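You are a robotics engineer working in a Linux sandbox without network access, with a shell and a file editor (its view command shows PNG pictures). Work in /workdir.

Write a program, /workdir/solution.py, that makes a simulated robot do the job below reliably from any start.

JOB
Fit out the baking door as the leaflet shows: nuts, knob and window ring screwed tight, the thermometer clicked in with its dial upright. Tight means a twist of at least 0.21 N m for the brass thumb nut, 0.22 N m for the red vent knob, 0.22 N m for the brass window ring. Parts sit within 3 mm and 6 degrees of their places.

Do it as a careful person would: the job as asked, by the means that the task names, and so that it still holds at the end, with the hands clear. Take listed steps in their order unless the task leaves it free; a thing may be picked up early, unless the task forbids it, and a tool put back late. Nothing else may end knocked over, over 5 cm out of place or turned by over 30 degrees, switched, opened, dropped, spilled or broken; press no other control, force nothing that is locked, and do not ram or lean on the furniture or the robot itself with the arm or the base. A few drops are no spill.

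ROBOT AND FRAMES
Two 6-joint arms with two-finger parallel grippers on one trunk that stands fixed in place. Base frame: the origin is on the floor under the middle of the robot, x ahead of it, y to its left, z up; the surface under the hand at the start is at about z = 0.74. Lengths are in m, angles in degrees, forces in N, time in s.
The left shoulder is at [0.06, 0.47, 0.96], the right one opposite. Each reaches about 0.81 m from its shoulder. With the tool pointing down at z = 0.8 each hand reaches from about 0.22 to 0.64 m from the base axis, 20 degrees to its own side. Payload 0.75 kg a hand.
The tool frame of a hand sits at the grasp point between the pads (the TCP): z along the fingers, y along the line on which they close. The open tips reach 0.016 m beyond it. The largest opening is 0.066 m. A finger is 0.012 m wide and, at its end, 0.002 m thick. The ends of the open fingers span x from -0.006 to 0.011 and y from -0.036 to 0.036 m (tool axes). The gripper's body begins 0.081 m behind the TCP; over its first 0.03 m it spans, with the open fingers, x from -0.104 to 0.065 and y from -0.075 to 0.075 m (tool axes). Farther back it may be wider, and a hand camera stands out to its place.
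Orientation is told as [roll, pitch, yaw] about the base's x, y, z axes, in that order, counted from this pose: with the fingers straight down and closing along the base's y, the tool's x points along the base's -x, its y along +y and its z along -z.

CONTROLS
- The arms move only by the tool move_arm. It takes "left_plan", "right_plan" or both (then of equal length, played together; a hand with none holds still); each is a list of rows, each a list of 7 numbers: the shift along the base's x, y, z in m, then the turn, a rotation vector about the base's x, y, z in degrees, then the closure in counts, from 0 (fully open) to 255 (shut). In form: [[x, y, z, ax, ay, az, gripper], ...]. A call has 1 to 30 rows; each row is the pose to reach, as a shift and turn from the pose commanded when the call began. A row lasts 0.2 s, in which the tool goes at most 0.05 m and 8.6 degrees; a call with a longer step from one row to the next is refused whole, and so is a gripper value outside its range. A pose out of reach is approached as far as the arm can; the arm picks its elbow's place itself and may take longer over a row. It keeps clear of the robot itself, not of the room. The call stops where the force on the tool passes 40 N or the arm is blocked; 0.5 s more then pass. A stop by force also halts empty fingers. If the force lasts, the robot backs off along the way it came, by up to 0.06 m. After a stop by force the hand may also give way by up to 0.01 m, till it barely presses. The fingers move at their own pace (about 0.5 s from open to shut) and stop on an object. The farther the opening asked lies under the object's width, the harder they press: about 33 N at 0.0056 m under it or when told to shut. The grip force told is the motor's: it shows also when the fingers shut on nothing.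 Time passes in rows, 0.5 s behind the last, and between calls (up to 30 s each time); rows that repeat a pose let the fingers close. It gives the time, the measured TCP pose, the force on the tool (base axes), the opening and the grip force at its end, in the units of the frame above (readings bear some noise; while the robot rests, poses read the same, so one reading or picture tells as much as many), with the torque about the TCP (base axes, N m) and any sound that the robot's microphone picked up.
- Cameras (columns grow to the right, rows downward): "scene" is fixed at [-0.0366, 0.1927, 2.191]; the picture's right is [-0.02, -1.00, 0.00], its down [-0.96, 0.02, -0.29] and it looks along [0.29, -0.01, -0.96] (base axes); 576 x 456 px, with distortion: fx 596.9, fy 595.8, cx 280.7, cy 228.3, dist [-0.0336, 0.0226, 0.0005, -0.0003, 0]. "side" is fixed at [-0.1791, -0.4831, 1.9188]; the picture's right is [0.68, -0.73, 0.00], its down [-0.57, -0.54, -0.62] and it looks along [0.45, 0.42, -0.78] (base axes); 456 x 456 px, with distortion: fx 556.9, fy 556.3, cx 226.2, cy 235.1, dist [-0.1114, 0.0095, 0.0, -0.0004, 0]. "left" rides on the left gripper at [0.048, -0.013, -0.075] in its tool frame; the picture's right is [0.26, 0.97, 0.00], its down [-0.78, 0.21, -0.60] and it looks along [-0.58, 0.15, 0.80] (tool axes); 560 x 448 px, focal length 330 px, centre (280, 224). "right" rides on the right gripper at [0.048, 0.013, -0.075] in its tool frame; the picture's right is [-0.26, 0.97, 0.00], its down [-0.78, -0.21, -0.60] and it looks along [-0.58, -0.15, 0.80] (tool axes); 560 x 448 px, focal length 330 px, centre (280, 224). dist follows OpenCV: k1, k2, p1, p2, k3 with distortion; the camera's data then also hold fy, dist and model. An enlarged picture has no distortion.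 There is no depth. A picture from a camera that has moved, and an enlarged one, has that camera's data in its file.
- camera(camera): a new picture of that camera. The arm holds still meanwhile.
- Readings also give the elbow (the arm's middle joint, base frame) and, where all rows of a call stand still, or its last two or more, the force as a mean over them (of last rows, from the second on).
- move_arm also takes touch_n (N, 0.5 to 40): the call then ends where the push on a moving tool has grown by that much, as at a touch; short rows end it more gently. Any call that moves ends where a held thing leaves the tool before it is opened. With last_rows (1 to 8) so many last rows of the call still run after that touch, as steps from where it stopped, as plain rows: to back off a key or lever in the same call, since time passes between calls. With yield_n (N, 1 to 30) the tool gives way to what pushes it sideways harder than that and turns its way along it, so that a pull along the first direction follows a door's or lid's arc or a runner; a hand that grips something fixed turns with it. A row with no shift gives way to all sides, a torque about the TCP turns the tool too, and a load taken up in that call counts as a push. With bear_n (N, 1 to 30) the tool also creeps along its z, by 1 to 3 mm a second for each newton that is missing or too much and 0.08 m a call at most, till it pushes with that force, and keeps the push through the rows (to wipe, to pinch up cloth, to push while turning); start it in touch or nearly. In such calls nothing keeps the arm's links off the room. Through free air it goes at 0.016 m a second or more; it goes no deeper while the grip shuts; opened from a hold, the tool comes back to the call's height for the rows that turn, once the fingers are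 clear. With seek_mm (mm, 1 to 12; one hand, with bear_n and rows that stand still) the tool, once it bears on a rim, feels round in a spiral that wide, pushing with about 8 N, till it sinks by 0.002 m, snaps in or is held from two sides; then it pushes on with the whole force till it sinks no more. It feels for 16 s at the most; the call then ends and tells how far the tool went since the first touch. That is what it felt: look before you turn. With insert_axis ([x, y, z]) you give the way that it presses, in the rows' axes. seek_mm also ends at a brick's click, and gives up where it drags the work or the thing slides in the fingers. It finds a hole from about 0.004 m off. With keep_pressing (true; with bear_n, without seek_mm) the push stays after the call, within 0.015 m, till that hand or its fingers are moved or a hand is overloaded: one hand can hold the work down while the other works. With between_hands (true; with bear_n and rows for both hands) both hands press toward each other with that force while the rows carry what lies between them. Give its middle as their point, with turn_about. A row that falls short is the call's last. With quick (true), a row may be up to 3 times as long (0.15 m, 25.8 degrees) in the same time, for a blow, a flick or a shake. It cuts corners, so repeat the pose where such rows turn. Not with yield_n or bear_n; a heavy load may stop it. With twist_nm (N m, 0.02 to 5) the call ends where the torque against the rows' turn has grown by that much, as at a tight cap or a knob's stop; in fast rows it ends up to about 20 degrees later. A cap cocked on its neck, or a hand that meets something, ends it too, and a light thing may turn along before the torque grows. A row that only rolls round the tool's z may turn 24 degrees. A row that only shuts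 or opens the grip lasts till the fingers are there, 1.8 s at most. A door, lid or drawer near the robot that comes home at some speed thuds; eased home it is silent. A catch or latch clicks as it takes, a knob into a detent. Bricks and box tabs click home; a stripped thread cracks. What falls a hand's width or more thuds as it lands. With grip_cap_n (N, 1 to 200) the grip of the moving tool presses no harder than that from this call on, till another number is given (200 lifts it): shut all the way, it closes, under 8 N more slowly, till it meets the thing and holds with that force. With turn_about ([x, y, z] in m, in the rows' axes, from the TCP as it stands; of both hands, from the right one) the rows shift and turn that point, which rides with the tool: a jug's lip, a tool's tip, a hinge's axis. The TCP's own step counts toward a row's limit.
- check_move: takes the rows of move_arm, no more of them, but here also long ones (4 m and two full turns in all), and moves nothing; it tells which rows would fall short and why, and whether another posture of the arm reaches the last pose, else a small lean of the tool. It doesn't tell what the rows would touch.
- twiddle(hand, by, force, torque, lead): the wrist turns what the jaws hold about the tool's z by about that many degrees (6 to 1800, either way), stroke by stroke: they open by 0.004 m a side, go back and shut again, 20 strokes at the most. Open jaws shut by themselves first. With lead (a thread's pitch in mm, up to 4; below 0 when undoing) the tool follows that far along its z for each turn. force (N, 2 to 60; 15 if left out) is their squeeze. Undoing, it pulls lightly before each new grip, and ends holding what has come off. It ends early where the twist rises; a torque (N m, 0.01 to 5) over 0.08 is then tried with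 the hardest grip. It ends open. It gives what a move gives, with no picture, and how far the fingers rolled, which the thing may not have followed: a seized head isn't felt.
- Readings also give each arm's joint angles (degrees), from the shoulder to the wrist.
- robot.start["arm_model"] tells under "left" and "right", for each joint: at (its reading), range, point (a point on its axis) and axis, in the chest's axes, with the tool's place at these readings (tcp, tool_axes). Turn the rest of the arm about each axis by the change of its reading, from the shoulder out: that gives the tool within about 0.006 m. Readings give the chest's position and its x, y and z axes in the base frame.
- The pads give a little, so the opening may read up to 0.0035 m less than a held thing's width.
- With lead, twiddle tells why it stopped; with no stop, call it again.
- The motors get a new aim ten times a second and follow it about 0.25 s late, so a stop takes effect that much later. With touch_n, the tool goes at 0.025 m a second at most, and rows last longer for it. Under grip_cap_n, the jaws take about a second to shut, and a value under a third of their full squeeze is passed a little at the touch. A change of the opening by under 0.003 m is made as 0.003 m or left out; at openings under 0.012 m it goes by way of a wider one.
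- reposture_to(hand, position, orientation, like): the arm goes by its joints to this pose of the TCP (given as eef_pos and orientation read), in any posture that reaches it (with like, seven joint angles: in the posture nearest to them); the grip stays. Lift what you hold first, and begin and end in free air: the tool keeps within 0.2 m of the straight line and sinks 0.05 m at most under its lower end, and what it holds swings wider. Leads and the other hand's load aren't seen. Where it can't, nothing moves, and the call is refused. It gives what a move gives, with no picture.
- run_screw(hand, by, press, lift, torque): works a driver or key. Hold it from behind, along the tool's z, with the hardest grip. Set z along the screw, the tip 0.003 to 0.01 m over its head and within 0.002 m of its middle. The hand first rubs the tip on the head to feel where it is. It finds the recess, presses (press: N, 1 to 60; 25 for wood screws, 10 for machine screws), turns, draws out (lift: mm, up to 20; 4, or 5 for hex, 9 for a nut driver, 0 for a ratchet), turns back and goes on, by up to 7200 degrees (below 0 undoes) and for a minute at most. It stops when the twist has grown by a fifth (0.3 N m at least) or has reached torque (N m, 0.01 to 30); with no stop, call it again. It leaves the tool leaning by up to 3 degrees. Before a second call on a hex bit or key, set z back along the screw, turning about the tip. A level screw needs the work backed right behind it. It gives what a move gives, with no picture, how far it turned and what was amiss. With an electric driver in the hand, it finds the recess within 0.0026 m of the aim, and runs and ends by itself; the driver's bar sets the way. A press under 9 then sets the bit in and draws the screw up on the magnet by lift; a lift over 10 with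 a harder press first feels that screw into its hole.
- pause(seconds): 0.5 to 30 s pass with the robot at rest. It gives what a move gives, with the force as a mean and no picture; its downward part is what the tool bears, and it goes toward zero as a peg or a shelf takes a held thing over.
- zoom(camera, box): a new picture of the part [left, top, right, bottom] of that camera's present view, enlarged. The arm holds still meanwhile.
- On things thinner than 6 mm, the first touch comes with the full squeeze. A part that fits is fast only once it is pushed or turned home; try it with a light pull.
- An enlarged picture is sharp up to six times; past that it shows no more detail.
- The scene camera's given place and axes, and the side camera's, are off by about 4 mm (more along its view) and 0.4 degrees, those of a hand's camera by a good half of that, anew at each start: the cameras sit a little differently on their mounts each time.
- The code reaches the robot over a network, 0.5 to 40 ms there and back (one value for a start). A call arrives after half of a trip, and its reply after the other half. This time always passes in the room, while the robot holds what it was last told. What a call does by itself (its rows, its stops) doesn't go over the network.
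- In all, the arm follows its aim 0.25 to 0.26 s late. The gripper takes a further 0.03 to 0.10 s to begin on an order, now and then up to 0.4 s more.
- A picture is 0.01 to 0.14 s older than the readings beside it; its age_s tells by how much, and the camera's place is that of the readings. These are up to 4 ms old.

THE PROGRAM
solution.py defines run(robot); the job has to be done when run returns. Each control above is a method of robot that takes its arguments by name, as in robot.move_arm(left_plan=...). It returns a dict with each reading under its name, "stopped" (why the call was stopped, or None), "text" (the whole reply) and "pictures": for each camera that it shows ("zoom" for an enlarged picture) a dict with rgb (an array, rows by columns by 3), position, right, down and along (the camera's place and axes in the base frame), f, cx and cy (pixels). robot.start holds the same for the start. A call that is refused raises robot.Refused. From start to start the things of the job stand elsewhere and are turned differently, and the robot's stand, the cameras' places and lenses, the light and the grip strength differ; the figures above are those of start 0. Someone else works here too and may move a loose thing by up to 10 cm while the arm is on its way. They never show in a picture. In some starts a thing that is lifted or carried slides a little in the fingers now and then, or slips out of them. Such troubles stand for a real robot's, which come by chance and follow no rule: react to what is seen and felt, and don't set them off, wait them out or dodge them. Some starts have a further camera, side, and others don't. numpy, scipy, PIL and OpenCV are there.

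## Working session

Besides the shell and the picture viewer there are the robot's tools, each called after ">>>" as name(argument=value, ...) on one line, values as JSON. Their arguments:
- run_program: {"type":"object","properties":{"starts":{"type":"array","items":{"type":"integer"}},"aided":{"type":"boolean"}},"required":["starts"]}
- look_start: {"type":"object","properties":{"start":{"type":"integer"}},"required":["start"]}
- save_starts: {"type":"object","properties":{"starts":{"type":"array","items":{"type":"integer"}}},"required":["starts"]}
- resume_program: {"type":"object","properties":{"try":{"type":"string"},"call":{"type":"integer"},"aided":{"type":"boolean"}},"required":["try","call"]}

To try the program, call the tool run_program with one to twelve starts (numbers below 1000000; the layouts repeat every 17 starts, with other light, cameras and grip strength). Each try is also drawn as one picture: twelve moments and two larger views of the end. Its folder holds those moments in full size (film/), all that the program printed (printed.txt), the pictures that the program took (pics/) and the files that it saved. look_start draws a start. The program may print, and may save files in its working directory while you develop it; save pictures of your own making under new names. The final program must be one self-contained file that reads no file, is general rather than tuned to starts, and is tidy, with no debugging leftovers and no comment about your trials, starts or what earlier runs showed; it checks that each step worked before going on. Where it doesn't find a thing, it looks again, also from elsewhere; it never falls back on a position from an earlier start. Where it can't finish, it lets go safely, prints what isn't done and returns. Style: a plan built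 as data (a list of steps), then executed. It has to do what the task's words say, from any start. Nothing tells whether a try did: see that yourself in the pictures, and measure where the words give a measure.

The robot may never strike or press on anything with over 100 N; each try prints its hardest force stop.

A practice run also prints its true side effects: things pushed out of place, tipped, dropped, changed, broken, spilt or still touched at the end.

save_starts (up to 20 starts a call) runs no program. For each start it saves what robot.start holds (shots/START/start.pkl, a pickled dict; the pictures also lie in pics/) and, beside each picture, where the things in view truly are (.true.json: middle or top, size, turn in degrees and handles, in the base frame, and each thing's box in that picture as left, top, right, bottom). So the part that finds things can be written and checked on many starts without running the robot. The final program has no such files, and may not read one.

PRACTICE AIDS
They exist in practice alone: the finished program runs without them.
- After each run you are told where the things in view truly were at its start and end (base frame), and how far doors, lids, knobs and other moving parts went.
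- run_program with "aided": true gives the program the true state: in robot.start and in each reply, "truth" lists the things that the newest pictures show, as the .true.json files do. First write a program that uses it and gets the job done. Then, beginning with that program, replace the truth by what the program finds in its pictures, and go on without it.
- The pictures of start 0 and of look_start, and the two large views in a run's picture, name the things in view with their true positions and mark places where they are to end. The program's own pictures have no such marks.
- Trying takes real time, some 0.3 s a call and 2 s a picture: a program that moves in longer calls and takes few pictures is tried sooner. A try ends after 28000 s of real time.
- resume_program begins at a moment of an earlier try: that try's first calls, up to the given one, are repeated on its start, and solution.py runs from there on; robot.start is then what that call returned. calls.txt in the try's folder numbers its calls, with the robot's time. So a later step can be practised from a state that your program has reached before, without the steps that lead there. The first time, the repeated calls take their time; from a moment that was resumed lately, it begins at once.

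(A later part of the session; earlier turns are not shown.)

```bash
cd /workdir && cat src/00_head.py src/40_arm.py
```

```text
"""Fit out the baking door as its leaflet shows.

Places are kept in the base frame as it is pinned to the door: the fixed camera finds the door and
the loose parts, each arm is then calibrated against the door through its hand camera, and every
grasp and every fit is aimed and checked by matching the parts' outlines to that camera's pictures.
Lengths are in metres, angles in degrees.
"""
from copy import copy
from dataclasses import dataclass, replace

import cv2
import numpy as np
from scipy.optimize import least_squares, linear_sum_assignment
from scipy.spatial.transform import Rotation

MM = 0.001
UP = np.array([0.0, 0.0, 1.0])


class Trouble(Exception):
    """A step did not come out as it should; it may be tried again."""


class Stopped(Trouble):
    """A move ended early."""


# ---------------------------------------------------------------------------------- geometry

def rot_x(angle):
    c, s = np.cos(np.radians(angle)), np.sin(np.radians(angle))
    return np.array([[1, 0, 0], [0, c, -s], [0, s, c]])


def rot_y(angle):
    c, s = np.cos(np.radians(angle)), np.sin(np.radians(angle))
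    return np.array([[c, 0, s], [0, 1, 0], [-s, 0, c]])


def rot_z(angle):
    c, s = np.cos(np.radians(angle)), np.sin(np.radians(angle))
    return np.array([[c, -s, 0], [s, c, 0], [0, 0, 1]])


def rot_vec(vector):
    return cv2.Rodrigues(np.radians(np.asarray(vector, float)))[0]


def turn_of(matrix):
    return Rotation.from_matrix(matrix).as_rotvec(degrees=True)


def norm(vector):
    return float(np.linalg.norm(vector))


def unit(vector):
    return np.asarray(vector, float) / norm(vector)


def wrap(angle, period=360):
    return (angle + period / 2) % period - period / 2


def heading(vector):
    return float(np.degrees(np.arctan2(vector[1], vector[0])))


def angle_between(a, b):
    return float(np.degrees(np.arccos(np.clip(unit(a) @ unit(b), -1, 1))))


class Pose:
    """A place p and axes R (as columns)."""

    def __init__(self, p=(0, 0, 0), R=None):
        self.p = np.array(p, float)
        self.R = np.eye(3) if R is None else np.array(R, float)

    def __matmul__(self, other):
        return Pose(self.p + self.R @ other.p, self.R @ other.R)

    def inverse(self):
        return Pose(-self.R.T @ self.p, self.R.T)

    def apply(self, points):
        return np.asarray(points, float) @ self.R.T + self.p

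    def local(self, points):
        return (np.asarray(points, float) - self.p) @ self.R

    def shifted(self, shift):
        return Pose(self.p + shift, self.R)

    def raised(self, height):
        return Pose(self.p + height * UP, self.R)

    def nudged(self, x):
        """Shifted by x[:3] (mm) and turned about its own place by x[3:6], in the outer axes."""
        return Pose(self.p + MM * np.asarray(x[:3]), rot_vec(x[3:6]) @ self.R)

    def turned_about(self, point, turn):
        return Pose(point + turn @ (self.p - point), turn @ self.R)

    def offset_from(self, other):
        """The x for which other.nudged(x) is this pose."""
        return np.r_[(self.p - other.p) / MM, turn_of(self.R @ other.R.T)]

    @property
    def yaw(self):
        return heading(self.R[:, 0])

    @property
    def tilt(self):
        return angle_between(self.R[:, 2], UP)


FINGERS_DOWN = np.diag([-1.0, 1.0, -1.0])


def tool_axes(yaw, lean=0):
    """The hand faces yaw; with lean its fingers point forward as well as down."""
    return rot_z(yaw) @ rot_y(-lean) @ FINGERS_DOWN



# ---------------------------------------------------------------------------------- one arm

FULL_OPENING = 0.066
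TCP = np.zeros(3)


class Arm:
    """Moves one arm to true poses.

    A joint sticks until its aim leads it by more than its friction band, so each move adds that
    lead. Rows without a turn are followed most exactly, so fine moves are plain shifts.
    """
    STIFFNESS = np.array([3.2, 3.1, 5.2, 0.4, 1.2, 0.22])
    MOUNT_SIGMA = np.array([2.5, 2.5, 2.5, 0.25, 0.25, 0.25])

    def __init__(self, robot, side):
        self.robot, self.side = robot, side
        self.outward = 1 if side == "left" else -1
        self.shoulder = np.array([0.06, 0.47 * self.outward, 0.96])
        self.nominal, self.chain = Chain(self.shoulder), Chain(self.shoulder)
        self.note(robot.start)
        self.opening = FULL_OPENING
        self.told_mount = self.read_pose.inverse() @ View(robot.start["pictures"][side]).told
        self.mount = self.told_mount
        self.errors = np.zeros(len(Chain.SIGMA) + 6)
        self.sightings = []
        self.heard = ""
        self.regain_aim()

    def note(self, reply):
        """Keep this arm's readings of a reply."""
        axes = Rotation.from_euler("xyz", reply[f"{self.side}_orientation"], degrees=True).as_matrix()
        self.read_pose = Pose(reply[f"{self.side}_eef_pos"], axes @ FINGERS_DOWN)
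        self.q = self.nominal.joints(self.read_pose)
        self.joint_readings = list(reply[f"{self.side}_joint angles"])
        self.width = float(reply[f"{self.side}_grip_width"])
        self.twist = -float(self.read_pose.R[:, 2] @ reply[f"{self.side}_torque"])

    @property
    def tool(self):
        return self.chain.tool(self.q)

    @property
    def lead(self):
        return self.solved(self.nominal, self.aim) - self.q - self.sag(self.q)

    def solved(self, chain, tool):
        q = chain.joints(tool)
        if q is None:
            raise Trouble(f"the {self.side} arm cannot reach that far")
        return q

    @staticmethod
    def sag(q):
        """The lead that each joint needs to bear the arm's weight."""
        upper, fore, hand = levers(q)
        return -np.array([0, 0.6 + 1.2 * upper + 0.2 * hand, 0.88 * fore + 0.13 * hand - 0.45, 0, 0.1 + 0.2 * hand, 0])

    @staticmethod
    def band(q):
        """The further lead at which each joint begins to move."""
        upper, fore, hand = levers(q)
        return np.array([0.17, 0.52 + 0.55 * abs(upper) + 0.3 * fore + 0.15 * hand, 0.52 + 0.08 * hand, 0.15, 0.3, 0.22])

    def miss(self, goal, tip=TCP):
        return goal.apply(tip) - self.tool.apply(tip)

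    # -- motion

    def regain_aim(self):
        """Command the pose that is read, so that the commanded pose is known exactly."""
        angles = Rotation.from_matrix(self.read_pose.R @ FINGERS_DOWN).as_euler("xyz", degrees=True)
        self.aim, self.astray = self.read_pose, False
        self.note(self.robot.reposture_to(hand=self.side, position=self.aim.p.tolist(), orientation=angles.tolist(),
                                          like=self.joint_readings))

    def follow(self, aims, **options):
        """Send these aims as rows, with more rows and calls where they lie far apart."""
        aims, closure = list(aims), 255 * (1 - self.opening / FULL_OPENING)
        while aims:
            rows = [np.zeros(6)]
            while aims and norm(rows[-1][3:]) < 150:
                row = aims[0].offset_from(self.aim) * np.repeat([MM, 1], 3)
                shift, turn = np.split(row - rows[-1], 2)
                rolls = norm(shift) < 0.02 * MM and norm(np.cross(turn, aims[0].R[:, 2])) < 0.02
                parts = int(1 + max(norm(shift) / 0.049, norm(turn) / (23.5 if rolls else 8.5)))
                if len(rows) + parts > 31 and len(rows) > 1:
                    break
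                rows += list(np.linspace(rows[-1], row, parts + 1)[1:])
                end = aims.pop(0)
            plan = [np.r_[row, closure].round(6).tolist() for row in rows[1:]]
            reply = self.robot.move_arm(**{f"{self.side}_plan": plan}, **options)
            self.note(reply)
            self.heard += reply["text"]
            self.aim = end
            if reply["stopped"] or "out of reach" in reply["text"]:
                self.aim, self.astray = self.nominal.tool(self.q + self.sag(self.q)), True
                raise Stopped(f"the {self.side} arm {reply['stopped'] or 'fell short'}")

    def send(self, aims, **options):
        """Lead the aim through these joint angles."""
        poses, last = [], self.q + self.lead
        for q in aims:
            change = np.abs(q - last)
            parts = int(1 + max(change[:5].max() / 8, change[5] / (23 if change[:5].max() < 1e-4 else 8)))
            poses += [self.nominal.tool(step + self.sag(step)) for step in np.linspace(last, q, parts + 1)[1:]]
            last = q
        self.follow(poses, **options)

    def shift(self, *shifts):
        self.follow([self.aim.shifted(shift) for shift in shifts])

    def slide(self, way):
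        """Shift in short rows."""
        self.shift(*np.linspace(0, 1, int(2 + norm(way) / (4 * MM)))[1:, None] * way)

    def drive(self, path, push=0, **options):
        """Take the joints through a path; push is a further lead."""
        last, lead = self.q, np.clip(self.lead, -self.band(self.q), self.band(self.q))
        aims = []
        for q in path:
            step = np.where(np.abs(q - last) > 0.02, q - last, 0)
            ahead = np.where(step != 0, np.sign(step) * self.band(q), lead)
            if not aims and np.abs(ahead - lead).max() > 0.5:
                aims.append(last + lead + 0.8 * (ahead - lead) + push)
            last, lead = last + step, ahead
            aims.append(last + lead + push)
        self.send(aims, **options)
        if norm(self.miss(self.chain.tool(last))) > 0.02:
            self.relax()
            raise Trouble(f"the {self.side} arm is held up")

    def relax(self):
        """Stop pushing: friction alone holds the arm where it is."""
        self.send([self.q])

    def pushing(self, tip, newtons):
        """The joints' leads with which this point of the tool frame presses straight down."""
        sinking = np.array([self.tool.apply(tip) - self.chain.tool(self.q + 0.01 * e).apply(tip) for e in np.eye(6)])
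        levers = np.degrees(sinking[:, 2] / 0.01)
        return newtons * levers / self.STIFFNESS + np.clip(levers / 0.1, -1, 1) * self.band(self.q)

    def glide(self, goal, step=0.03):
        """Move in a straight line, slowing toward the end."""
        start, way = self.tool, goal.offset_from(self.tool)
        count = int(1 + 1.4 * max(norm(way[:3]) * MM / step, norm(way[3:]) / 8))
        shares = np.sin(np.pi / 2 * np.arange(1, count + 1) / count)
        self.drive([self.solved(self.chain, start.nudged(share * way)) for share in shares])

    def swing(self, *stations):
        """Move joint by joint through these joint angles."""
        path, last = [], self.q
        for q in stations:
            way = self.chain.tool(q).offset_from(self.chain.tool(last))
            count = int(1 + max(norm(way[:3]) / 40, norm(way[3:]) / 7.5, np.abs(q - last).max() / 9))
            path += [last + (q - last) * (k + 1) / count for k in range(count)]
            last = q
        self.drive(path + [last])

    def settle(self, goal, tip, within):
        """Come down onto the goal, again and again from the same side, until the tip stands over its place."""
        self.glide(goal, 0.015)
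        sinking = self.solved(self.nominal, self.read_pose.raised(-0.01)) - self.q
        sense = np.array([1, 1, np.sign(sinking[2]), 0, 0, 0])
        back = self.nominal.links(self.q - sense * (2.3 * self.band(self.q) + 0.15))[1] - self.nominal.links(self.q)[1]
        back = back * min(1, 0.04 / norm(back)) + 5 * MM * UP
        for _ in range(6):
            miss = self.miss(goal, tip)
            if norm(miss) > 0.012:
                self.glide(goal, 0.015)
                continue
            self.shift(*(miss + share * back for share in (0.8, 1, 0.6, 0.3, 0.12, 0.04, 0)))
            miss = self.miss(goal, tip)
            if norm(miss[:2]) < within and abs(miss[2]) < 2 * MM:
                return

    def press(self, tip, newtons, wiggle=0):
        """Press straight down for a moment, rolling to and fro by wiggle."""
        lead, push = self.lead, self.pushing(tip, newtons)
        rising = [self.q + lead + share * (push - lead) for share in (0.4, 0.7, 1)]
        self.send(rising + [rising[-1] + turn * wiggle * np.eye(6)[5] for turn in (1, -1, 0)])

    def open(self, opening):
        """Move the fingers, with the joints relaxed; an opening of 0 grips."""
        self.opening = opening
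        self.send([self.q] * 2)

    # -- the hand camera

    def look(self, points=None):
        """A picture from the hand camera, enlarged around these points if any are given."""
        if points is None:
            picture = self.robot.camera(camera=self.side)["pictures"][self.side]
        else:
            local = (self.tool @ self.mount).local(points)
            pixels = np.array([280, 224]) + 330 * local[:, :2] / np.maximum(local[:, 2:], 0.01)
            half = np.array([1.25, 1]) * np.clip((np.ptp(pixels, axis=0) / [2.5, 2]).max(), 50, 224)
            middle = np.clip((pixels.min(0) + pixels.max(0)) / 2, half, [560, 448] - half)
            box = np.r_[middle - half, middle + half].tolist()
            picture = self.robot.zoom(camera=self.side, box=box)["pictures"]["zoom"]
        view = View(picture)
        self.read_pose = view.told @ self.told_mount.inverse()
        self.q = self.nominal.joints(self.read_pose)
        view.pose = self.tool @ self.mount
        for hull in Hand.jaws(self.width):
            view.cover(self.tool.apply(hull), view.f / 110)
        return view

    def sight_fingers(self):
        """Find where the camera truly sits on the hand from the fingers' edges."""
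        view = self.look()
        view.free[:] = 1
        match = Match(view, Hand.outline(self.width), lambda x: self.told_mount.nudged(x).inverse(),
                      self.MOUNT_SIGMA, (16, 10, 5, 3, 2), faint=5)
        if match.share < 0.6:
            return False
        self.sightings.append((None, self.told_mount.nudged(match.x), match.covariance(0.1, 0.02)))
        self.calibrate()
        return True

    def calibrate(self):
        """Fit the arm's and the camera's errors to all the camera poses that were measured."""
        def misses(errors):
            chain, mount = Chain(self.shoulder, errors[:-6]), self.told_mount.nudged(errors[-6:])
            return np.concatenate([weight @ (mount if q is None else chain.tool(q) @ mount).offset_from(seen)
                                   for (q, seen, _), weight in zip(self.sightings, weights)] + [errors / sigma])

        sigma = np.r_[Chain.SIGMA, self.MOUNT_SIGMA]
        weights = [np.linalg.inv(np.linalg.cholesky(spread)) for _, _, spread in self.sightings]
        self.errors = least_squares(misses, self.errors, loss="soft_l1", f_scale=2.5, x_scale=sigma, max_nfev=12).x
        self.chain, self.mount = Chain(self.shoulder, self.errors[:-6]), self.told_mount.nudged(self.errors[-6:])

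    def sight_door(self, door, hiding=(), rough=False):
        """Measure the camera's pose against the door and let the arm's model agree with it here.

        Gives whether the door was found; None if too little of it is in sight.
        """
        view = self.look()
        for hull in hiding:
            view.cover(hull, 3)
        if rough:
            view.pose = turned_onto_spots(view, door.apply(DOOR.RIVETS))
        sigma, reaches = ([12, 12, 12, 3, 3, 3], (14, 9, 6, 3, 2)) if rough else ([2, 2, 2, 0.5, 0.5, 0.5], (8, 5, 3, 2))
        match = Match(view, DOOR.outline, lambda x: view.pose.nudged(x).inverse() @ door, sigma, reaches)
        if match.share < 0.6 or match.count < (90 if rough else 35):
            return False if match.share < 0.4 and len(match.rows) > 60 else None
        self.sightings.append((self.q, view.pose.nudged(match.x), match.covariance(0.25, 0.05)))
        self.calibrate()
        eye = self.tool @ self.mount
        match = Match(view, DOOR.outline, lambda x: eye.nudged(x).inverse() @ door, [0.3] * 3 + [0.05] * 3, (3, 2))
        self.chain.base = eye.nudged(match.x) @ eye.inverse() @ self.chain.base
        return True
```

```bash
cd /workdir && cat src/70_hands.py src/90_plan.py
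```

```text
# ---------------------------------------------------------------------------------- handling

LEVEL = ([1, 0, 0], [0, 1, 0])
HOVER = 0.05


def within_reach(arm, tool, reach=0.585):
    """The pose, drawn toward the shoulder if the arm would be nearly stretched there."""
    wrist = tool.p - Chain.HAND * tool.R[:, 2] - arm.shoulder
    beyond = norm(wrist[:2]) - np.sqrt(reach ** 2 - wrist[2] ** 2)
    return tool.shifted(-max(beyond, 0) * unit(wrist * [1, 1, 0]))


def rise(arm, load=NO_LOAD):
    """Lift the hand till it clears everything."""
    goal = aloft(arm.tool, load)
    if goal.p[2] - arm.tool.p[2] > 0.021:
        arm.glide(within_reach(arm, goal))


def drawn_back(arm, q):
    """Joint angles with the hand turned as it is, but higher up and at a middling reach."""
    _, wrist, tool = arm.chain.links(q)
    drawn = arm.shoulder + rot_z(q[0]) @ [0.38, 0, max(wrist[2] - arm.shoulder[2] + 0.06, 0.2)]
    back = arm.chain.joints(tool.shifted(drawn - wrist))
    return q if back is None else back


def travel(arm, room, tool, load=NO_LOAD):
    """Rise clear of everything and swing to above this pose."""
    rise(arm, load)
    goal = arm.solved(arm.chain, within_reach(arm, aloft(tool, load)))
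    first, second = (drawn_back(arm, q) for q in (arm.q, goal))
    ways = ([goal], [first, goal], [second, goal], [first, second, goal])
    arm.swing(*next((way for way in ways if room.lets_pass(arm, way, load)), ways[-1]))


def hover(arm, room, tool, height, load=NO_LOAD):
    """Go to at most this height above a pose."""
    travel(arm, room, tool, load)
    if arm.tool.p[2] > tool.p[2] + height + 0.01 or norm(arm.miss(tool)[:2]) > 0.01:
        arm.glide(tool.raised(min(height, -arm.miss(tool)[2])))


def park(arm, room):
    """Take the arm out to the side, where it hides nothing and is out of the other's way."""
    side = 78 * arm.outward
    tool = Pose(arm.shoulder + rot_z(side) @ [0.36, 0, 0.05], tool_axes(side))
    if norm(arm.miss(tool)) > 0.05:
        travel(arm, room, tool)


def look_from(arm, room, target, yaw, lean, distance, roll=0):
    """Point the hand camera at a target, with the hand turned by yaw from the arm's line; gives whether it can."""
    axes = tool_axes(heading(target - arm.shoulder) + yaw, lean) @ rot_x(roll)
    eye = target - distance * axes @ arm.mount.R @ unit([0, -0.27, 1])
    tool = within_reach(arm, Pose(eye - axes @ arm.mount.p, axes), 0.56)
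    if arm.chain.leeway(tool) < 0 or room.crowding(tool.raised(-0.03), FULL_OPENING):
        return False
    travel(arm, room, tool.raised(-0.02))
    return True


def calibrate(arm, room, door):
    """Look at the door with the hand turned in different ways until the arm's errors are known."""
    seen, fingers = 0, False
    for x, y, *stance in ((-60, 60, 0, 15, 0.33), (0, 0, 0, 12, 0.29), (-20, 30, 65, 0, 0.27, 15), (-20, 30, -70, 5, 0.27, -15),
                          (-70, 90, 150, -5, 0.28), (-40, 40, -140, -5, 0.28), (40, 0, -15, 25, 0.27),
                          (-60, 80, 30, 10, 0.3, -10), (-60, 80, -30, 10, 0.3, 10)):
        if look_from(arm, room, door.apply([x * MM, y * MM * arm.outward, DOOR.TOP]), *stance):
            fingers = fingers or arm.sight_fingers()
            seen += bool(arm.sight_door(door, rough=True))
        if seen >= 6 and fingers:
            break
    if seen < 4 or not fingers:
        raise Trouble(f"the {arm.side} camera could not make out the door")


def convincing(match):
    return match.share > 0.45 and match.count > 25


def sight_loose(arm, part, reach):
    """Fit a part that rests within reach of where it is thought to be; gives whether it is there."""
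    kind, tipped = part.kind, 20 < part.pose.tilt < 160
    view = arm.look(np.vstack([np.vstack(part.hulls) + shift for shift in grid(reach, reach, LEVEL)]))
    turns = np.arange(-12, 13, 3) if kind.period or tipped else [0]
    guesses = [part.pose.turned_about(part.centre, rot_z(turn)) for turn in turns]
    tilting = 2 if tipped or kind is THERMOMETER else 0.3
    pose, match = locate(view, kind.shape, guesses, grid(reach, MM, LEVEL), MM, [5, 5, 1.5, tilting, tilting, 4])
    if convincing(match):
        part.pose = pose
    return convincing(match)


def sight_held(arm, kind, hold):
    """Fit the held part, which may have slid in the fingers; gives its pose in the tool frame, or None."""
    corners = hold.apply(np.vstack(kind.shape.hulls))
    view = arm.look(arm.tool.apply(np.vstack([corners + shift for shift in grid(7 * MM, 7 * MM, np.eye(3))])))
    tool, sigma = arm.tool, [3, 0.7, 3, 1, 4, 2]
    pose, match = refine(view, kind.shape, tool @ hold, sigma, 1.5 * MM, tool.R)
    if match.share < 0.8:
        waist = hold.apply(kind.pinch * MM * UP)
        guesses = [tool @ hold.turned_about(waist, rot_y(turn)) for turn in range(-24, 25, 4)]
        slid = locate(view, kind.shape, guesses, grid(12 * MM, 0.8 * MM, tool.R.T[[0, 2]]), 0.8 * MM, sigma, tool.R, 5)
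        if slid[1].share > match.share + 0.08:
            pose, match = slid
    return tool.inverse() @ pose if convincing(match) else None


def straddle(arm, grasp, part):
    """Bring the open fingers down on both sides of the part."""
    tool = grasp.tool(part.pose)
    arm.opening = grasp.opening
    arm.settle(tool.raised(np.vstack(part.hulls)[:, 2].max() - part.waist[2] + 10 * MM), TCP, MM)
    for short in (1.5 * MM, 0, 0):
        miss = arm.miss(tool.raised(short))
        if miss[2] < -MM:
            arm.slide(miss * [0.5, 0.5, 1])
    if norm(arm.miss(tool)) > 4 * MM:
        raise Trouble(f"the fingers did not get round the {part.kind.name}")


def holding(arm, grasp):
    return abs(arm.width - grasp.width + 1.5 * MM) < 3.2 * MM


def pinch(arm, grasp):
    arm.open(0)
    if not holding(arm, grasp):
        raise Trouble(f"the fingers did not close on the {grasp.kind.name}")


def lower(arm, home, tip, entry, rest):
    """Feed a held part down its guide, pressing where it sticks above rest; gives how high above home it stops."""
    forces, lag = [3, 6, 9], 0
    while True:
        miss = arm.miss(home, tip)
        step = np.clip(-miss[2] - rest, 4 * MM, 15 * MM) if -miss[2] < entry - 4 * MM else 4 * MM
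        arm.slide(np.r_[miss[:2] / 2, -step])
        height = -arm.miss(home, tip)[2]
        lag = max(lag + step + miss[2] + height, 0)
        if height < -3 * MM:
            return height
        if lag > 5 * MM:
            if height < rest or not forces or height > entry - 2 * MM and len(forces) < 3:
                return height
            arm.press(tip, forces.pop(0), wiggle=2)
            arm.send([arm.q + arm.pushing(tip, 0)])
            lag = 2 * MM


def let_go(arm, opening):
    arm.open(opening)
    arm.glide(arm.tool.raised(min(HOVER, aloft(arm.tool).p[2] - arm.tool.p[2])), 0.015)
    arm.opening = FULL_OPENING
    if arm.astray:
        arm.regain_aim()


class Strokes:
    """A hand that turns a seated part about its upright axis; its angle runs clockwise from 0 to span."""
    PITCH = 1.25 * MM
    RISING = 0.16

    def __init__(self, arm, grasp, span, part):
        self.arm, self.grasp, self.span, self.part, self.angle = arm, grasp, span, part, 0
        self.tip = grasp.tool(part.pose).local(part.waist)

    def tool(self, angle):
        return self.grasp.tool(self.part.pose @ Pose(R=rot_z(-angle)))

    @property
    def offset(self):
        """Where the part is from its place between the fingers, in the tool's axes."""
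        return self.arm.tool.local(self.part.waist) - self.tip

    def turn_to(self, angle, step, push=0, **options):
        """Turn the hand in rows of this step, with this further lead in its joints."""
        arm = self.arm
        angles = np.linspace(self.angle, angle, int(2 + abs(angle - self.angle) / step))[1:]
        if self.grasp.lean == 0:
            arm.send([arm.q + push + (angle - self.angle) * np.eye(6)[5] for angle in angles], **options)
        else:
            arm.drive([arm.solved(arm.chain, self.tool(angle)) for angle in angles], push, **options)

    def twist_by(self, turn, newtons=0):
        """Turn the gripped part while bearing down on it; gives the twist at the end, or None if that rose on the way."""
        arm, goal = self.arm, self.angle + turn
        push = arm.pushing(self.tip, newtons) - arm.pushing(self.tip, 0) * (1 if self.grasp.lean else 0.6)
        try:
            self.turn_to(goal, 8 if self.grasp.lean else 11, push, **({"twist_nm": 0.12} if turn > 10 else {}))
            twist = arm.twist / np.cos(np.radians(self.grasp.lean))
        except Stopped:
            if not holding(arm, self.grasp):
                raise
            twist = None
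        self.angle = goal + self.tool(goal).offset_from(arm.tool)[5]
        self.part.pose = self.part.pose.shifted(-self.offset[1] * arm.tool.R[:, 1] * [1, 1, 0])
        return twist

    def grip_at(self, angle):
        """Turn the open hand to this angle and take hold."""
        arm = self.arm
        if abs(angle - self.angle) > 1:
            self.turn_to(angle, 8 if self.grasp.lean else 23)
        self.angle = angle
        for _ in range(2):
            if abs(self.offset[0]) > 1.2 * MM or norm(self.offset) > 2.5 * MM:
                arm.glide(self.tool(angle))
        if abs(self.offset[0]) > 2.5 * MM or norm(self.offset) > 4.5 * MM:
            let_go(arm, self.grasp.opening)
            straddle(arm, replace(self.grasp, yaw=self.grasp.yaw - angle), self.part)
        pinch(arm, self.grasp)

    def release(self):
        self.arm.open(self.grasp.opening)

    def turn(self, turn):
        """Turn the part by so much, in as many strokes as that takes."""
        count = int(1 + abs(turn) / self.span)
        for stroke in [turn / count] * count:
            self.grip_at(np.clip(self.angle, max(-stroke, 0), self.span - max(stroke, 0)))
            self.turn_to(self.angle + stroke, 8 if self.grasp.lean else 11)
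            self.angle += stroke
            self.release()

    def tighten(self, twist, height):
        """Screw the part down from this height till it resists with this twist; gives how far it came down."""
        spent, wary, sunk, twists = 0, 0, 0, [0]
        while spent < 360 * height / self.PITCH + 1400:
            self.grip_at(0)
            while self.angle < self.span - 5 and abs(self.offset[0]) < 3 * MM:
                start = self.angle
                felt = self.twist_by(min(4 if wary else 110, self.span - start), 1.5 if spent < 400 else 0)
                wary = 4 if felt is None or felt > self.RISING else max(wary - 1, 0)
                twists += [] if felt is None else [felt]
                spent += max(self.angle - start, 8)
                drop = self.PITCH * (self.angle - start) / 360
                self.part.pose, sunk = self.part.pose.raised(-drop * (sunk < height)), sunk + drop
                slips = abs(self.offset[0]) > 2 * MM
                if min(twists[-2:]) > twist or slips and sorted(twists[-6:])[-2] > 0.85 * twist:
                    return sunk
            self.release()
        raise Trouble(f"the {self.part.kind.name} does not get tight")


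def needle_heading(view, pose):
    """Where the red needle points on the dial of a thermometer at this pose, or None if it isn't seen."""
    cells = 0.25 * MM * np.stack([*np.mgrid[-110:111, -110:111], np.zeros((221, 221))], -1)
    pixels = view.project(pose.apply(THERMOMETER.shape.height * UP) + cells)
    red, green, blue = np.moveaxis(view.colours(pixels) + 2, 2, 0)
    redness = np.log(2 * red / (green + blue))
    reddish = (redness > np.median(redness[70:-70, 70:-70]) + 0.3) & view.shows(pixels)
    count, labels = cv2.connectedComponents(np.uint8(reddish))
    patches = sorted((cells[labels == k][:, :2] for k in range(1, count)), key=len, reverse=True)
    for patch in patches:
        if len(patch) > 120:
            spread, axes = np.linalg.eigh(np.cov(patch.T))
            middle = patch.mean(0)
            if spread[1] > 30 * spread[0] and abs(middle @ axes[:, 0]) < 6 * MM < abs(middle @ axes[:, 1]) < 18 * MM:
                return heading(axes[:, 1] * np.sign(middle @ axes[:, 1]))
    return None


# ---------------------------------------------------------------------------------- the leaflet

def seat(place, height=0, yaw=0):
    return Pose(place + height * MM * UP, rot_z(yaw))


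WINDOW_GLASS = Fitting("sight glass", GLASS, seat(DOOR.WINDOW), entry=4, rest=2.7, sunk=4)
SOCKET_BUSH = Fitting("bush", BUSH, seat(DOOR.SOCKET, -16), entry=16, sunk=16)
WINDOW_RING = Fitting("window ring", RING, seat(DOOR.WINDOW, -8), entry=16, rest=10, twist=0.42)
DIAL = Fitting("thermometer", THERMOMETER, seat(DOOR.SOCKET, -32), entry=44, rest=11, sunk=44)
LEFT_SPACER = Fitting("left spacer", SPACER, seat(DOOR.STUDS[0]), entry=71)
RIGHT_SPACER = Fitting("right spacer", SPACER, seat(DOOR.STUDS[1]), entry=71)
HANDLE = Fitting("handle bar", BAR, seat(DOOR.STUDS.mean(0), 36, 90), entry=13 + 22)
LEFT_NUT = Fitting("left thumb nut", NUT, seat(DOOR.STUDS[0], 58), entry=13, rest=10.5, twist=0.32)
RIGHT_NUT = Fitting("right thumb nut", NUT, seat(DOOR.STUDS[1], 58), entry=13, rest=10.5, twist=0.32)
VENT_DISC = Fitting("vent disc", DISC, seat(DOOR.VENT), entry=47)
VENT_COLLAR = Fitting("collar", COLLAR, seat(DOOR.VENT, 18), entry=29)
VENT_KNOB = Fitting("vent knob", KNOB, seat(DOOR.VENT, 34), entry=13, rest=10.5, twist=0.35)

PLAN = [
    (Job.survey,),
    (Job.calibrate, "left"),
    (Job.calibrate, "right"),
    (Job.fit, WINDOW_GLASS),
    (Job.fit, SOCKET_BUSH),
    (Job.fit, WINDOW_RING),
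    (Job.screw, WINDOW_RING),
    (Job.survey,),
    (Job.fit, DIAL),
    (Job.turn_upright, DIAL),
    (Job.click, DIAL),
    (Job.turn_upright, DIAL),
    (Job.fit, LEFT_SPACER),
    (Job.fit, RIGHT_SPACER),
    (Job.fit, HANDLE),
    (Job.fit, LEFT_NUT),
    (Job.screw, LEFT_NUT),
    (Job.survey,),
    (Job.fit, RIGHT_NUT),
    (Job.screw, RIGHT_NUT),
    (Job.survey,),
    (Job.fit, VENT_DISC),
    (Job.fit, VENT_COLLAR),
    (Job.fit, VENT_KNOB),
    (Job.screw, VENT_KNOB),
    (Job.clear_for,),
]
ATTEMPTS = 4


def describe(step):
    action, *details = step
    return " ".join([action.__name__.replace("_", " ")] + [getattr(detail, "name", detail) for detail in details])


def carry_out(job, step):
    """Do one step of the plan, tidying up and trying again where it goes wrong; gives whether it got done."""
    action, *details = step
    for attempt in range(ATTEMPTS):
        try:
            if attempt:
                job.recover()
            action(job, *details)
            return True
        except (Trouble, job.robot.Refused) as trouble:
            print(f"{describe(step)}: {trouble}")
    return False


def run(robot):
    job = Job(robot)
    for index, step in enumerate(PLAN):
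        if not carry_out(job, step):
            carry_out(job, (Job.recover,))
            print("Not done:", "; ".join(describe(step) for step in PLAN[index:] if len(step) > 1))
            return
    print("The door is fitted out.")
```

```bash
cd /workdir && cat src/80_job.py
```

```text
# ---------------------------------------------------------------------------------- the job

STAND = rectangle(-200, 185, -800, 800, 830)
NEEDLE_UPRIGHT = 121.5


@dataclass(eq=False)
class Fitting:
    """Where a part belongs on the door.

    The heights are in mm above its seat: at entry it meets its guide, and it rests no higher than
    rest until it is screwed or clicked home. Seated, it is hidden up to sunk. It is screwed down
    till the wrist reads this twist (N m), which leaves a margin over the twist that the job asks for.
    """
    name: str
    kind: Kind
    seat: Pose
    entry: float
    rest: float = 2.5
    sunk: float = 0
    twist: float = 0


@dataclass
class Load:
    """A part in a hand: its pose in the tool frame, and the pose from which it was taken."""
    arm: Arm
    grasp: Grasp
    part: Part
    hold: Pose
    origin: Pose

    @property
    def points(self):
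        return self.hold.apply(np.vstack(self.part.kind.shape.hulls))


class Job:
    """What is known of the bench, and the actions that the plan is made of."""

    def __init__(self, robot):
        self.robot = robot
        self.arms = [Arm(robot, side) for side in ("left", "right")]
        self.door, self.load = None, None
        self.leaflet, self.holders, self.loose = [], [], []
        self.heights = {}

    def seated(self, fitting):
        return Part(fitting.kind, (self.door @ fitting.seat).raised(self.heights[fitting]))

    def fitted_hulls(self, but=None):
        return [hull for fitting in self.heights if fitting is not but for hull in self.seated(fitting).hulls]

    def room(self, but=None):
        """The room as it is, without this loose part or fitting."""
        hulls = [STAND] + self.leaflet + [holder.pose.p + HOLDER_PLATE for holder in self.holders]
        hulls += [hull for part in self.holders + self.loose if part is not but for hull in part.hulls]
        return Room(hulls + self.fitted_hulls(but) + [self.door.apply(hull) for hull in DOOR.hulls if self.door])

    def clear_for(self, arm=None):
        for other in self.arms:
            if other is not arm:
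                park(other, self.room())

    def nearest_arm(self, place):
        return min(self.arms, key=lambda arm: norm(place - arm.shoulder))

    # -- seeing

    def survey(self):
        """Find the door and the loose parts with the fixed camera."""
        self.clear_for()
        survey = Survey(overview(self.robot))
        door = survey.find_door()
        if self.door is None or np.abs(door.apply(DOOR.rim) - self.door.apply(DOOR.rim)).max() > 1.2 * MM:
            self.door = door
        self.ignore_door(survey)
        self.leaflet = self.leaflet or survey.find_leaflet()
        survey.ignore(self.leaflet)
        self.holders = self.holders or survey.find_parts(HOLDERS, door)
        fitted = [fitting.kind for fitting in self.heights]
        self.loose = []
        self.add_loose(survey, [kind for kind in KINDS for _ in range(kind.count - fitted.count(kind))])

    def ignore_door(self, survey):
        survey.ignore([self.door.apply(DOOR.rim)], ["any", "iron"])
        survey.ignore([self.door.apply(hull) for hull in DOOR.hulls[1:]] + self.fitted_hulls())

    def add_loose(self, survey, kinds):
        for part in survey.find_parts(kinds, self.door):
            if part.kind is THERMOMETER and part.pose.tilt < 20:
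                others = [holder for holder in self.holders if holder.kind is not HOLDERS[0]]
                self.holders = others + [Part(HOLDERS[0], part.pose)]
                part.pose = part.pose.raised(6 * MM)
            self.loose.append(part)

    def parts(self, kind):
        return [part for part in self.loose if part.kind is kind]

    def search(self, kind):
        """Go over the bench with the hand cameras till such a part is found."""
        for arm in self.arms:
            self.clear_for(arm)
            for x, y in ((0.3, 0.1), (0.3, 0.33), (0.3, 0.58), (0.56, 0.58), (0.56, 0.33), (0.56, 0.1)):
                middle = np.array([x, y * arm.outward, TABLE])
                if look_from(arm, self.room(), middle, 0, -15, 0.36):
                    survey = Survey(close_up(arm, middle))
                    self.ignore_door(survey)
                    survey.ignore(self.leaflet + [hull for part in self.loose for hull in part.hulls])
                    self.add_loose(survey, [kind])
                    if self.parts(kind):
                        return
        raise Trouble(f"no {kind.name} is to be seen")

    def calibrate(self, side):
        arm = next(arm for arm in self.arms if arm.side == side)
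        self.clear_for(arm)
        calibrate(arm, self.room(), self.door)

    def sight_door(self, arm):
        hiding = self.fitted_hulls() + [hull for part in self.loose for hull in part.hulls]
        if arm.sight_door(self.door, hiding) is False:
            raise Trouble("the door is not where it was")

    def look_at(self, arm, fitting):
        corners = np.vstack(self.seated(fitting).hulls)
        corners = corners[corners[:, 2] > corners[:, 2].min() + (fitting.sunk - 0.1) * MM]
        return arm.look(np.vstack([corners + shift for shift in grid(8 * MM, 8 * MM, np.eye(3))]))

    def sight_seated(self, arm, fitting):
        """Measure how high a part sits on its guide; gives its pose, or None if it isn't made out."""
        part, shape = self.seated(fitting), fitting.kind.shape.sunk(fitting.sunk * MM)
        shifts = np.vstack([grid(2.1 * MM, 0.7 * MM, LEVEL) + rise * MM * UP for rise in np.arange(-7, 7.1, 0.5)])
        turns = np.arange(-42, 43, 6) if fitting.kind is DISC else [0]
        guesses = [part.pose @ Pose(R=rot_z(turn)) for turn in turns]
        pose, match = locate(self.look_at(arm, fitting), shape, guesses, shifts, 0.8 * MM, [0.5, 0.5, 3, 0.5, 0.5, 3])
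        if not convincing(match):
            return None
        self.heights[fitting] += (pose.p - part.pose.p)[2]
        return pose

    def views_of(self, arm, place):
        """Leave the hand camera where it is, then point it at the place from other sides."""
        yield
        for yaw in (0, 65, -65):
            if look_from(arm, self.room(), place, yaw, 5, 0.25):
                yield

    def misfits(self, arm, fitting, highest):
        """None as soon as the part is seen no higher than highest (mm); else the poses in which it was seen."""
        poses = []
        for _ in self.views_of(arm, self.seated(fitting).centre):
            self.sight_door(arm)
            pose = self.sight_seated(arm, fitting)
            if pose and self.heights[fitting] < highest * MM:
                return None
            poses += [pose] if pose else []
        return poses

    # -- carrying

    def take(self, arm, grasp, part):
        """Take hold of a loose part; gives False if it is not as planned for."""
        room = self.room(part)
        self.clear_for(arm)
        hover(arm, room, grasp.tool(part.pose), HOVER)
        if not sight_loose(arm, part, 16 * MM):
            if not any(sight_loose(arm, part, 36 * MM) for _ in self.views_of(arm, part.centre)):
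                self.survey()
                self.loose = [other for other in self.loose if norm(other.centre - part.centre) > 0.008]
                return False
        tool = grasp.tool(part.pose)
        if arm.chain.leeway(tool) < 0 or room.crowding(tool, grasp.opening) == np.inf:
            return False
        if norm(arm.miss(tool)[:2]) > 0.02 or norm(tool.offset_from(arm.tool)[3:]) > 15:
            hover(arm, room, tool, HOVER)
        straddle(arm, grasp, part)
        pinch(arm, grasp)
        hold = arm.tool.inverse() @ part.pose
        self.load = Load(arm, grasp, part, hold.shifted(hold.apply(part.kind.pinch * MM * UP) * [0, -1, 0]), part.pose)
        return True

    def put(self, target, entry=0, rest=2.5 * MM, on_door=False):
        """Set the load down at the target, by way of a guide that begins at entry; gives how high it stopped."""
        load, arm, kind = self.load, self.load.arm, self.load.part.kind
        hover(arm, self.room(load.part), (target @ load.hold.inverse()).raised(entry), 0.02, load.points)
        for _ in range(4):
            if not holding(arm, load.grasp):
                raise Trouble(f"the {kind.name} has slipped")
            load.hold = sight_held(arm, kind, load.hold) or load.hold
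            load.part.pose = arm.tool @ load.hold
            if on_door:
                self.sight_door(arm)
            home, tip = target @ load.hold.inverse(), load.hold.p
            arm.settle(home.raised(entry + 4 * MM), tip, 0.45 * MM if entry else 2 * MM)
            height = lower(arm, home, tip, entry, rest)
            if height < rest or not entry:
                load.part.pose, self.load = target, None
                let_go(arm, load.grasp.opening)
                return height
            arm.relax()
            arm.glide(home.raised(entry + 0.015), 0.01)
        raise Trouble(f"the {kind.name} does not go in")

    def fetch(self, fitting, part=None):
        """Carry this part, or the handiest, to its seat, by way of a resting place where one grasp won't do."""
        kind = fitting.kind
        for _ in range(7):
            if not self.parts(kind):
                self.search(kind)
            routes = [(Router(self.arms, self.room(part), kind).route(part.pose, self.door @ fitting.seat, self.door), part)
                      for part in ([part] if part in self.loose else self.parts(kind))]
            (cost, *leg), part = min(routes, key=lambda route: route[0][0])
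            if cost == np.inf:
                raise Trouble(f"no hand can bring the {kind.name} to its place")
            arm, grasp, target, last = leg
            if not self.take(arm, grasp, part):
                continue
            if last:
                self.heights[fitting] = self.put(target, fitting.entry * MM, fitting.rest * MM, on_door=True)
                self.loose.remove(part)
                return arm
            self.put(target)
        raise Trouble(f"the {kind.name} cannot be got hold of")

    def reach_for(self, fitting):
        """Get a hand ready above a seated part to turn it."""
        arm, grasp, span = turning_grasp(self.arms, self.room(fitting), fitting.kind, self.seated(fitting).pose)
        self.clear_for(arm)
        hover(arm, self.room(), grasp.tool(self.seated(fitting).pose), 0.035)
        self.sight_door(arm)
        self.sight_seated(arm, fitting)
        return Strokes(arm, grasp, span, self.seated(fitting))

    # -- the plan's actions

    def fit(self, fitting):
        """Put a part in its place; take it up again where it is seen to sit too high."""
        part = None
        for _ in range(3):
            if fitting in self.heights:
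                arm = self.nearest_arm(self.seated(fitting).centre)
                self.clear_for(arm)
                look_from(arm, self.room(), self.seated(fitting).centre, 0, 15, 0.25)
            else:
                arm = self.fetch(fitting, part)
            felt = self.heights[fitting]
            poses = self.misfits(arm, fitting, fitting.rest)
            if poses is None:
                return
            if len(poses) < 2:
                self.heights[fitting] = felt
                return
            del self.heights[fitting]
            part = Part(fitting.kind, poses[-1])
            self.loose.append(part)
        raise Trouble(f"the {fitting.name} does not sit in its place")

    def screw(self, fitting):
        """Screw a part down until it is tight; undo it where it gets tight before it is down."""
        strokes = self.reach_for(fitting)
        arm, height = strokes.arm, self.heights[fitting]
        straddle(arm, strokes.grasp, strokes.part)
        sunk = strokes.tighten(fitting.twist, height)
        let_go(arm, strokes.grasp.opening)
        self.heights[fitting] = max(height - sunk, 0)
        if self.heights[fitting] > 2.5 * MM and self.misfits(arm, fitting, 2.5):
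            strokes = self.reach_for(fitting)
            straddle(strokes.arm, strokes.grasp, strokes.part)
            strokes.turn(-360 * (1 + max(sunk, 0) / Strokes.PITCH))
            raise Trouble(f"the {fitting.name} went on askew")
        self.heights[fitting] = 0

    def dial_error(self, arm, fitting):
        """By how much the dial has to be turned clockwise to stand upright."""
        for _ in range(2):
            needle = needle_heading(self.look_at(arm, fitting), self.seated(fitting).pose)
            if needle is not None:
                return wrap(needle - NEEDLE_UPRIGHT - self.door.yaw)
        raise Trouble("the dial cannot be read")

    def turn_upright(self, fitting):
        """Turn the thermometer until its dial reads upright."""
        strokes = self.reach_for(fitting)
        error = self.dial_error(strokes.arm, fitting)
        if abs(error) > 2:
            straddle(strokes.arm, strokes.grasp, strokes.part)
            for _ in range(4):
                if abs(error) > 1.5:
                    strokes.turn(error)
                    error = self.dial_error(strokes.arm, fitting)
            let_go(strokes.arm, strokes.grasp.opening)
        if abs(error) > 3.5:
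            raise Trouble("the dial is not upright")

    def click(self, fitting):
        """Press on the dial with both fingertips, ever harder, till it snaps in."""
        def snapped():
            return any("snap" in arm.heard for arm in self.arms)

        strokes = self.reach_for(fitting)
        arm, tips, axes = strokes.arm, np.array([3, 0, 16.6]) * MM, strokes.tool(0).R
        if not snapped():
            arm.opening = 0.034
            arm.settle(Pose(strokes.part.pose.apply((fitting.kind.shape.height + 5 * MM) * UP) - axes @ tips, axes), tips, MM)
            for newtons in (2, 2, 5, 9, 13, 17, 21, 25, 29, 33):
                if not snapped():
                    arm.press(tips, newtons)
            let_go(arm, arm.opening)
        if not snapped() and self.misfits(arm, fitting, 2.5) is not None:
            raise Trouble("the thermometer did not click in")
        self.heights[fitting] = 0

    def recover(self):
        """Set down what is held, get the hands clear and look at the bench anew."""
        load = self.load
        if load and holding(load.arm, load.grasp):
            upright = load.part.kind is THERMOMETER and load.origin.tilt < 20
            self.put(load.origin, 44 * MM * upright)
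        self.load = None
        for arm in sorted(self.arms, key=lambda arm: arm.opening):
            arm.astray = True
            let_go(arm, min(arm.width + 14 * MM, FULL_OPENING))
        self.survey()
```

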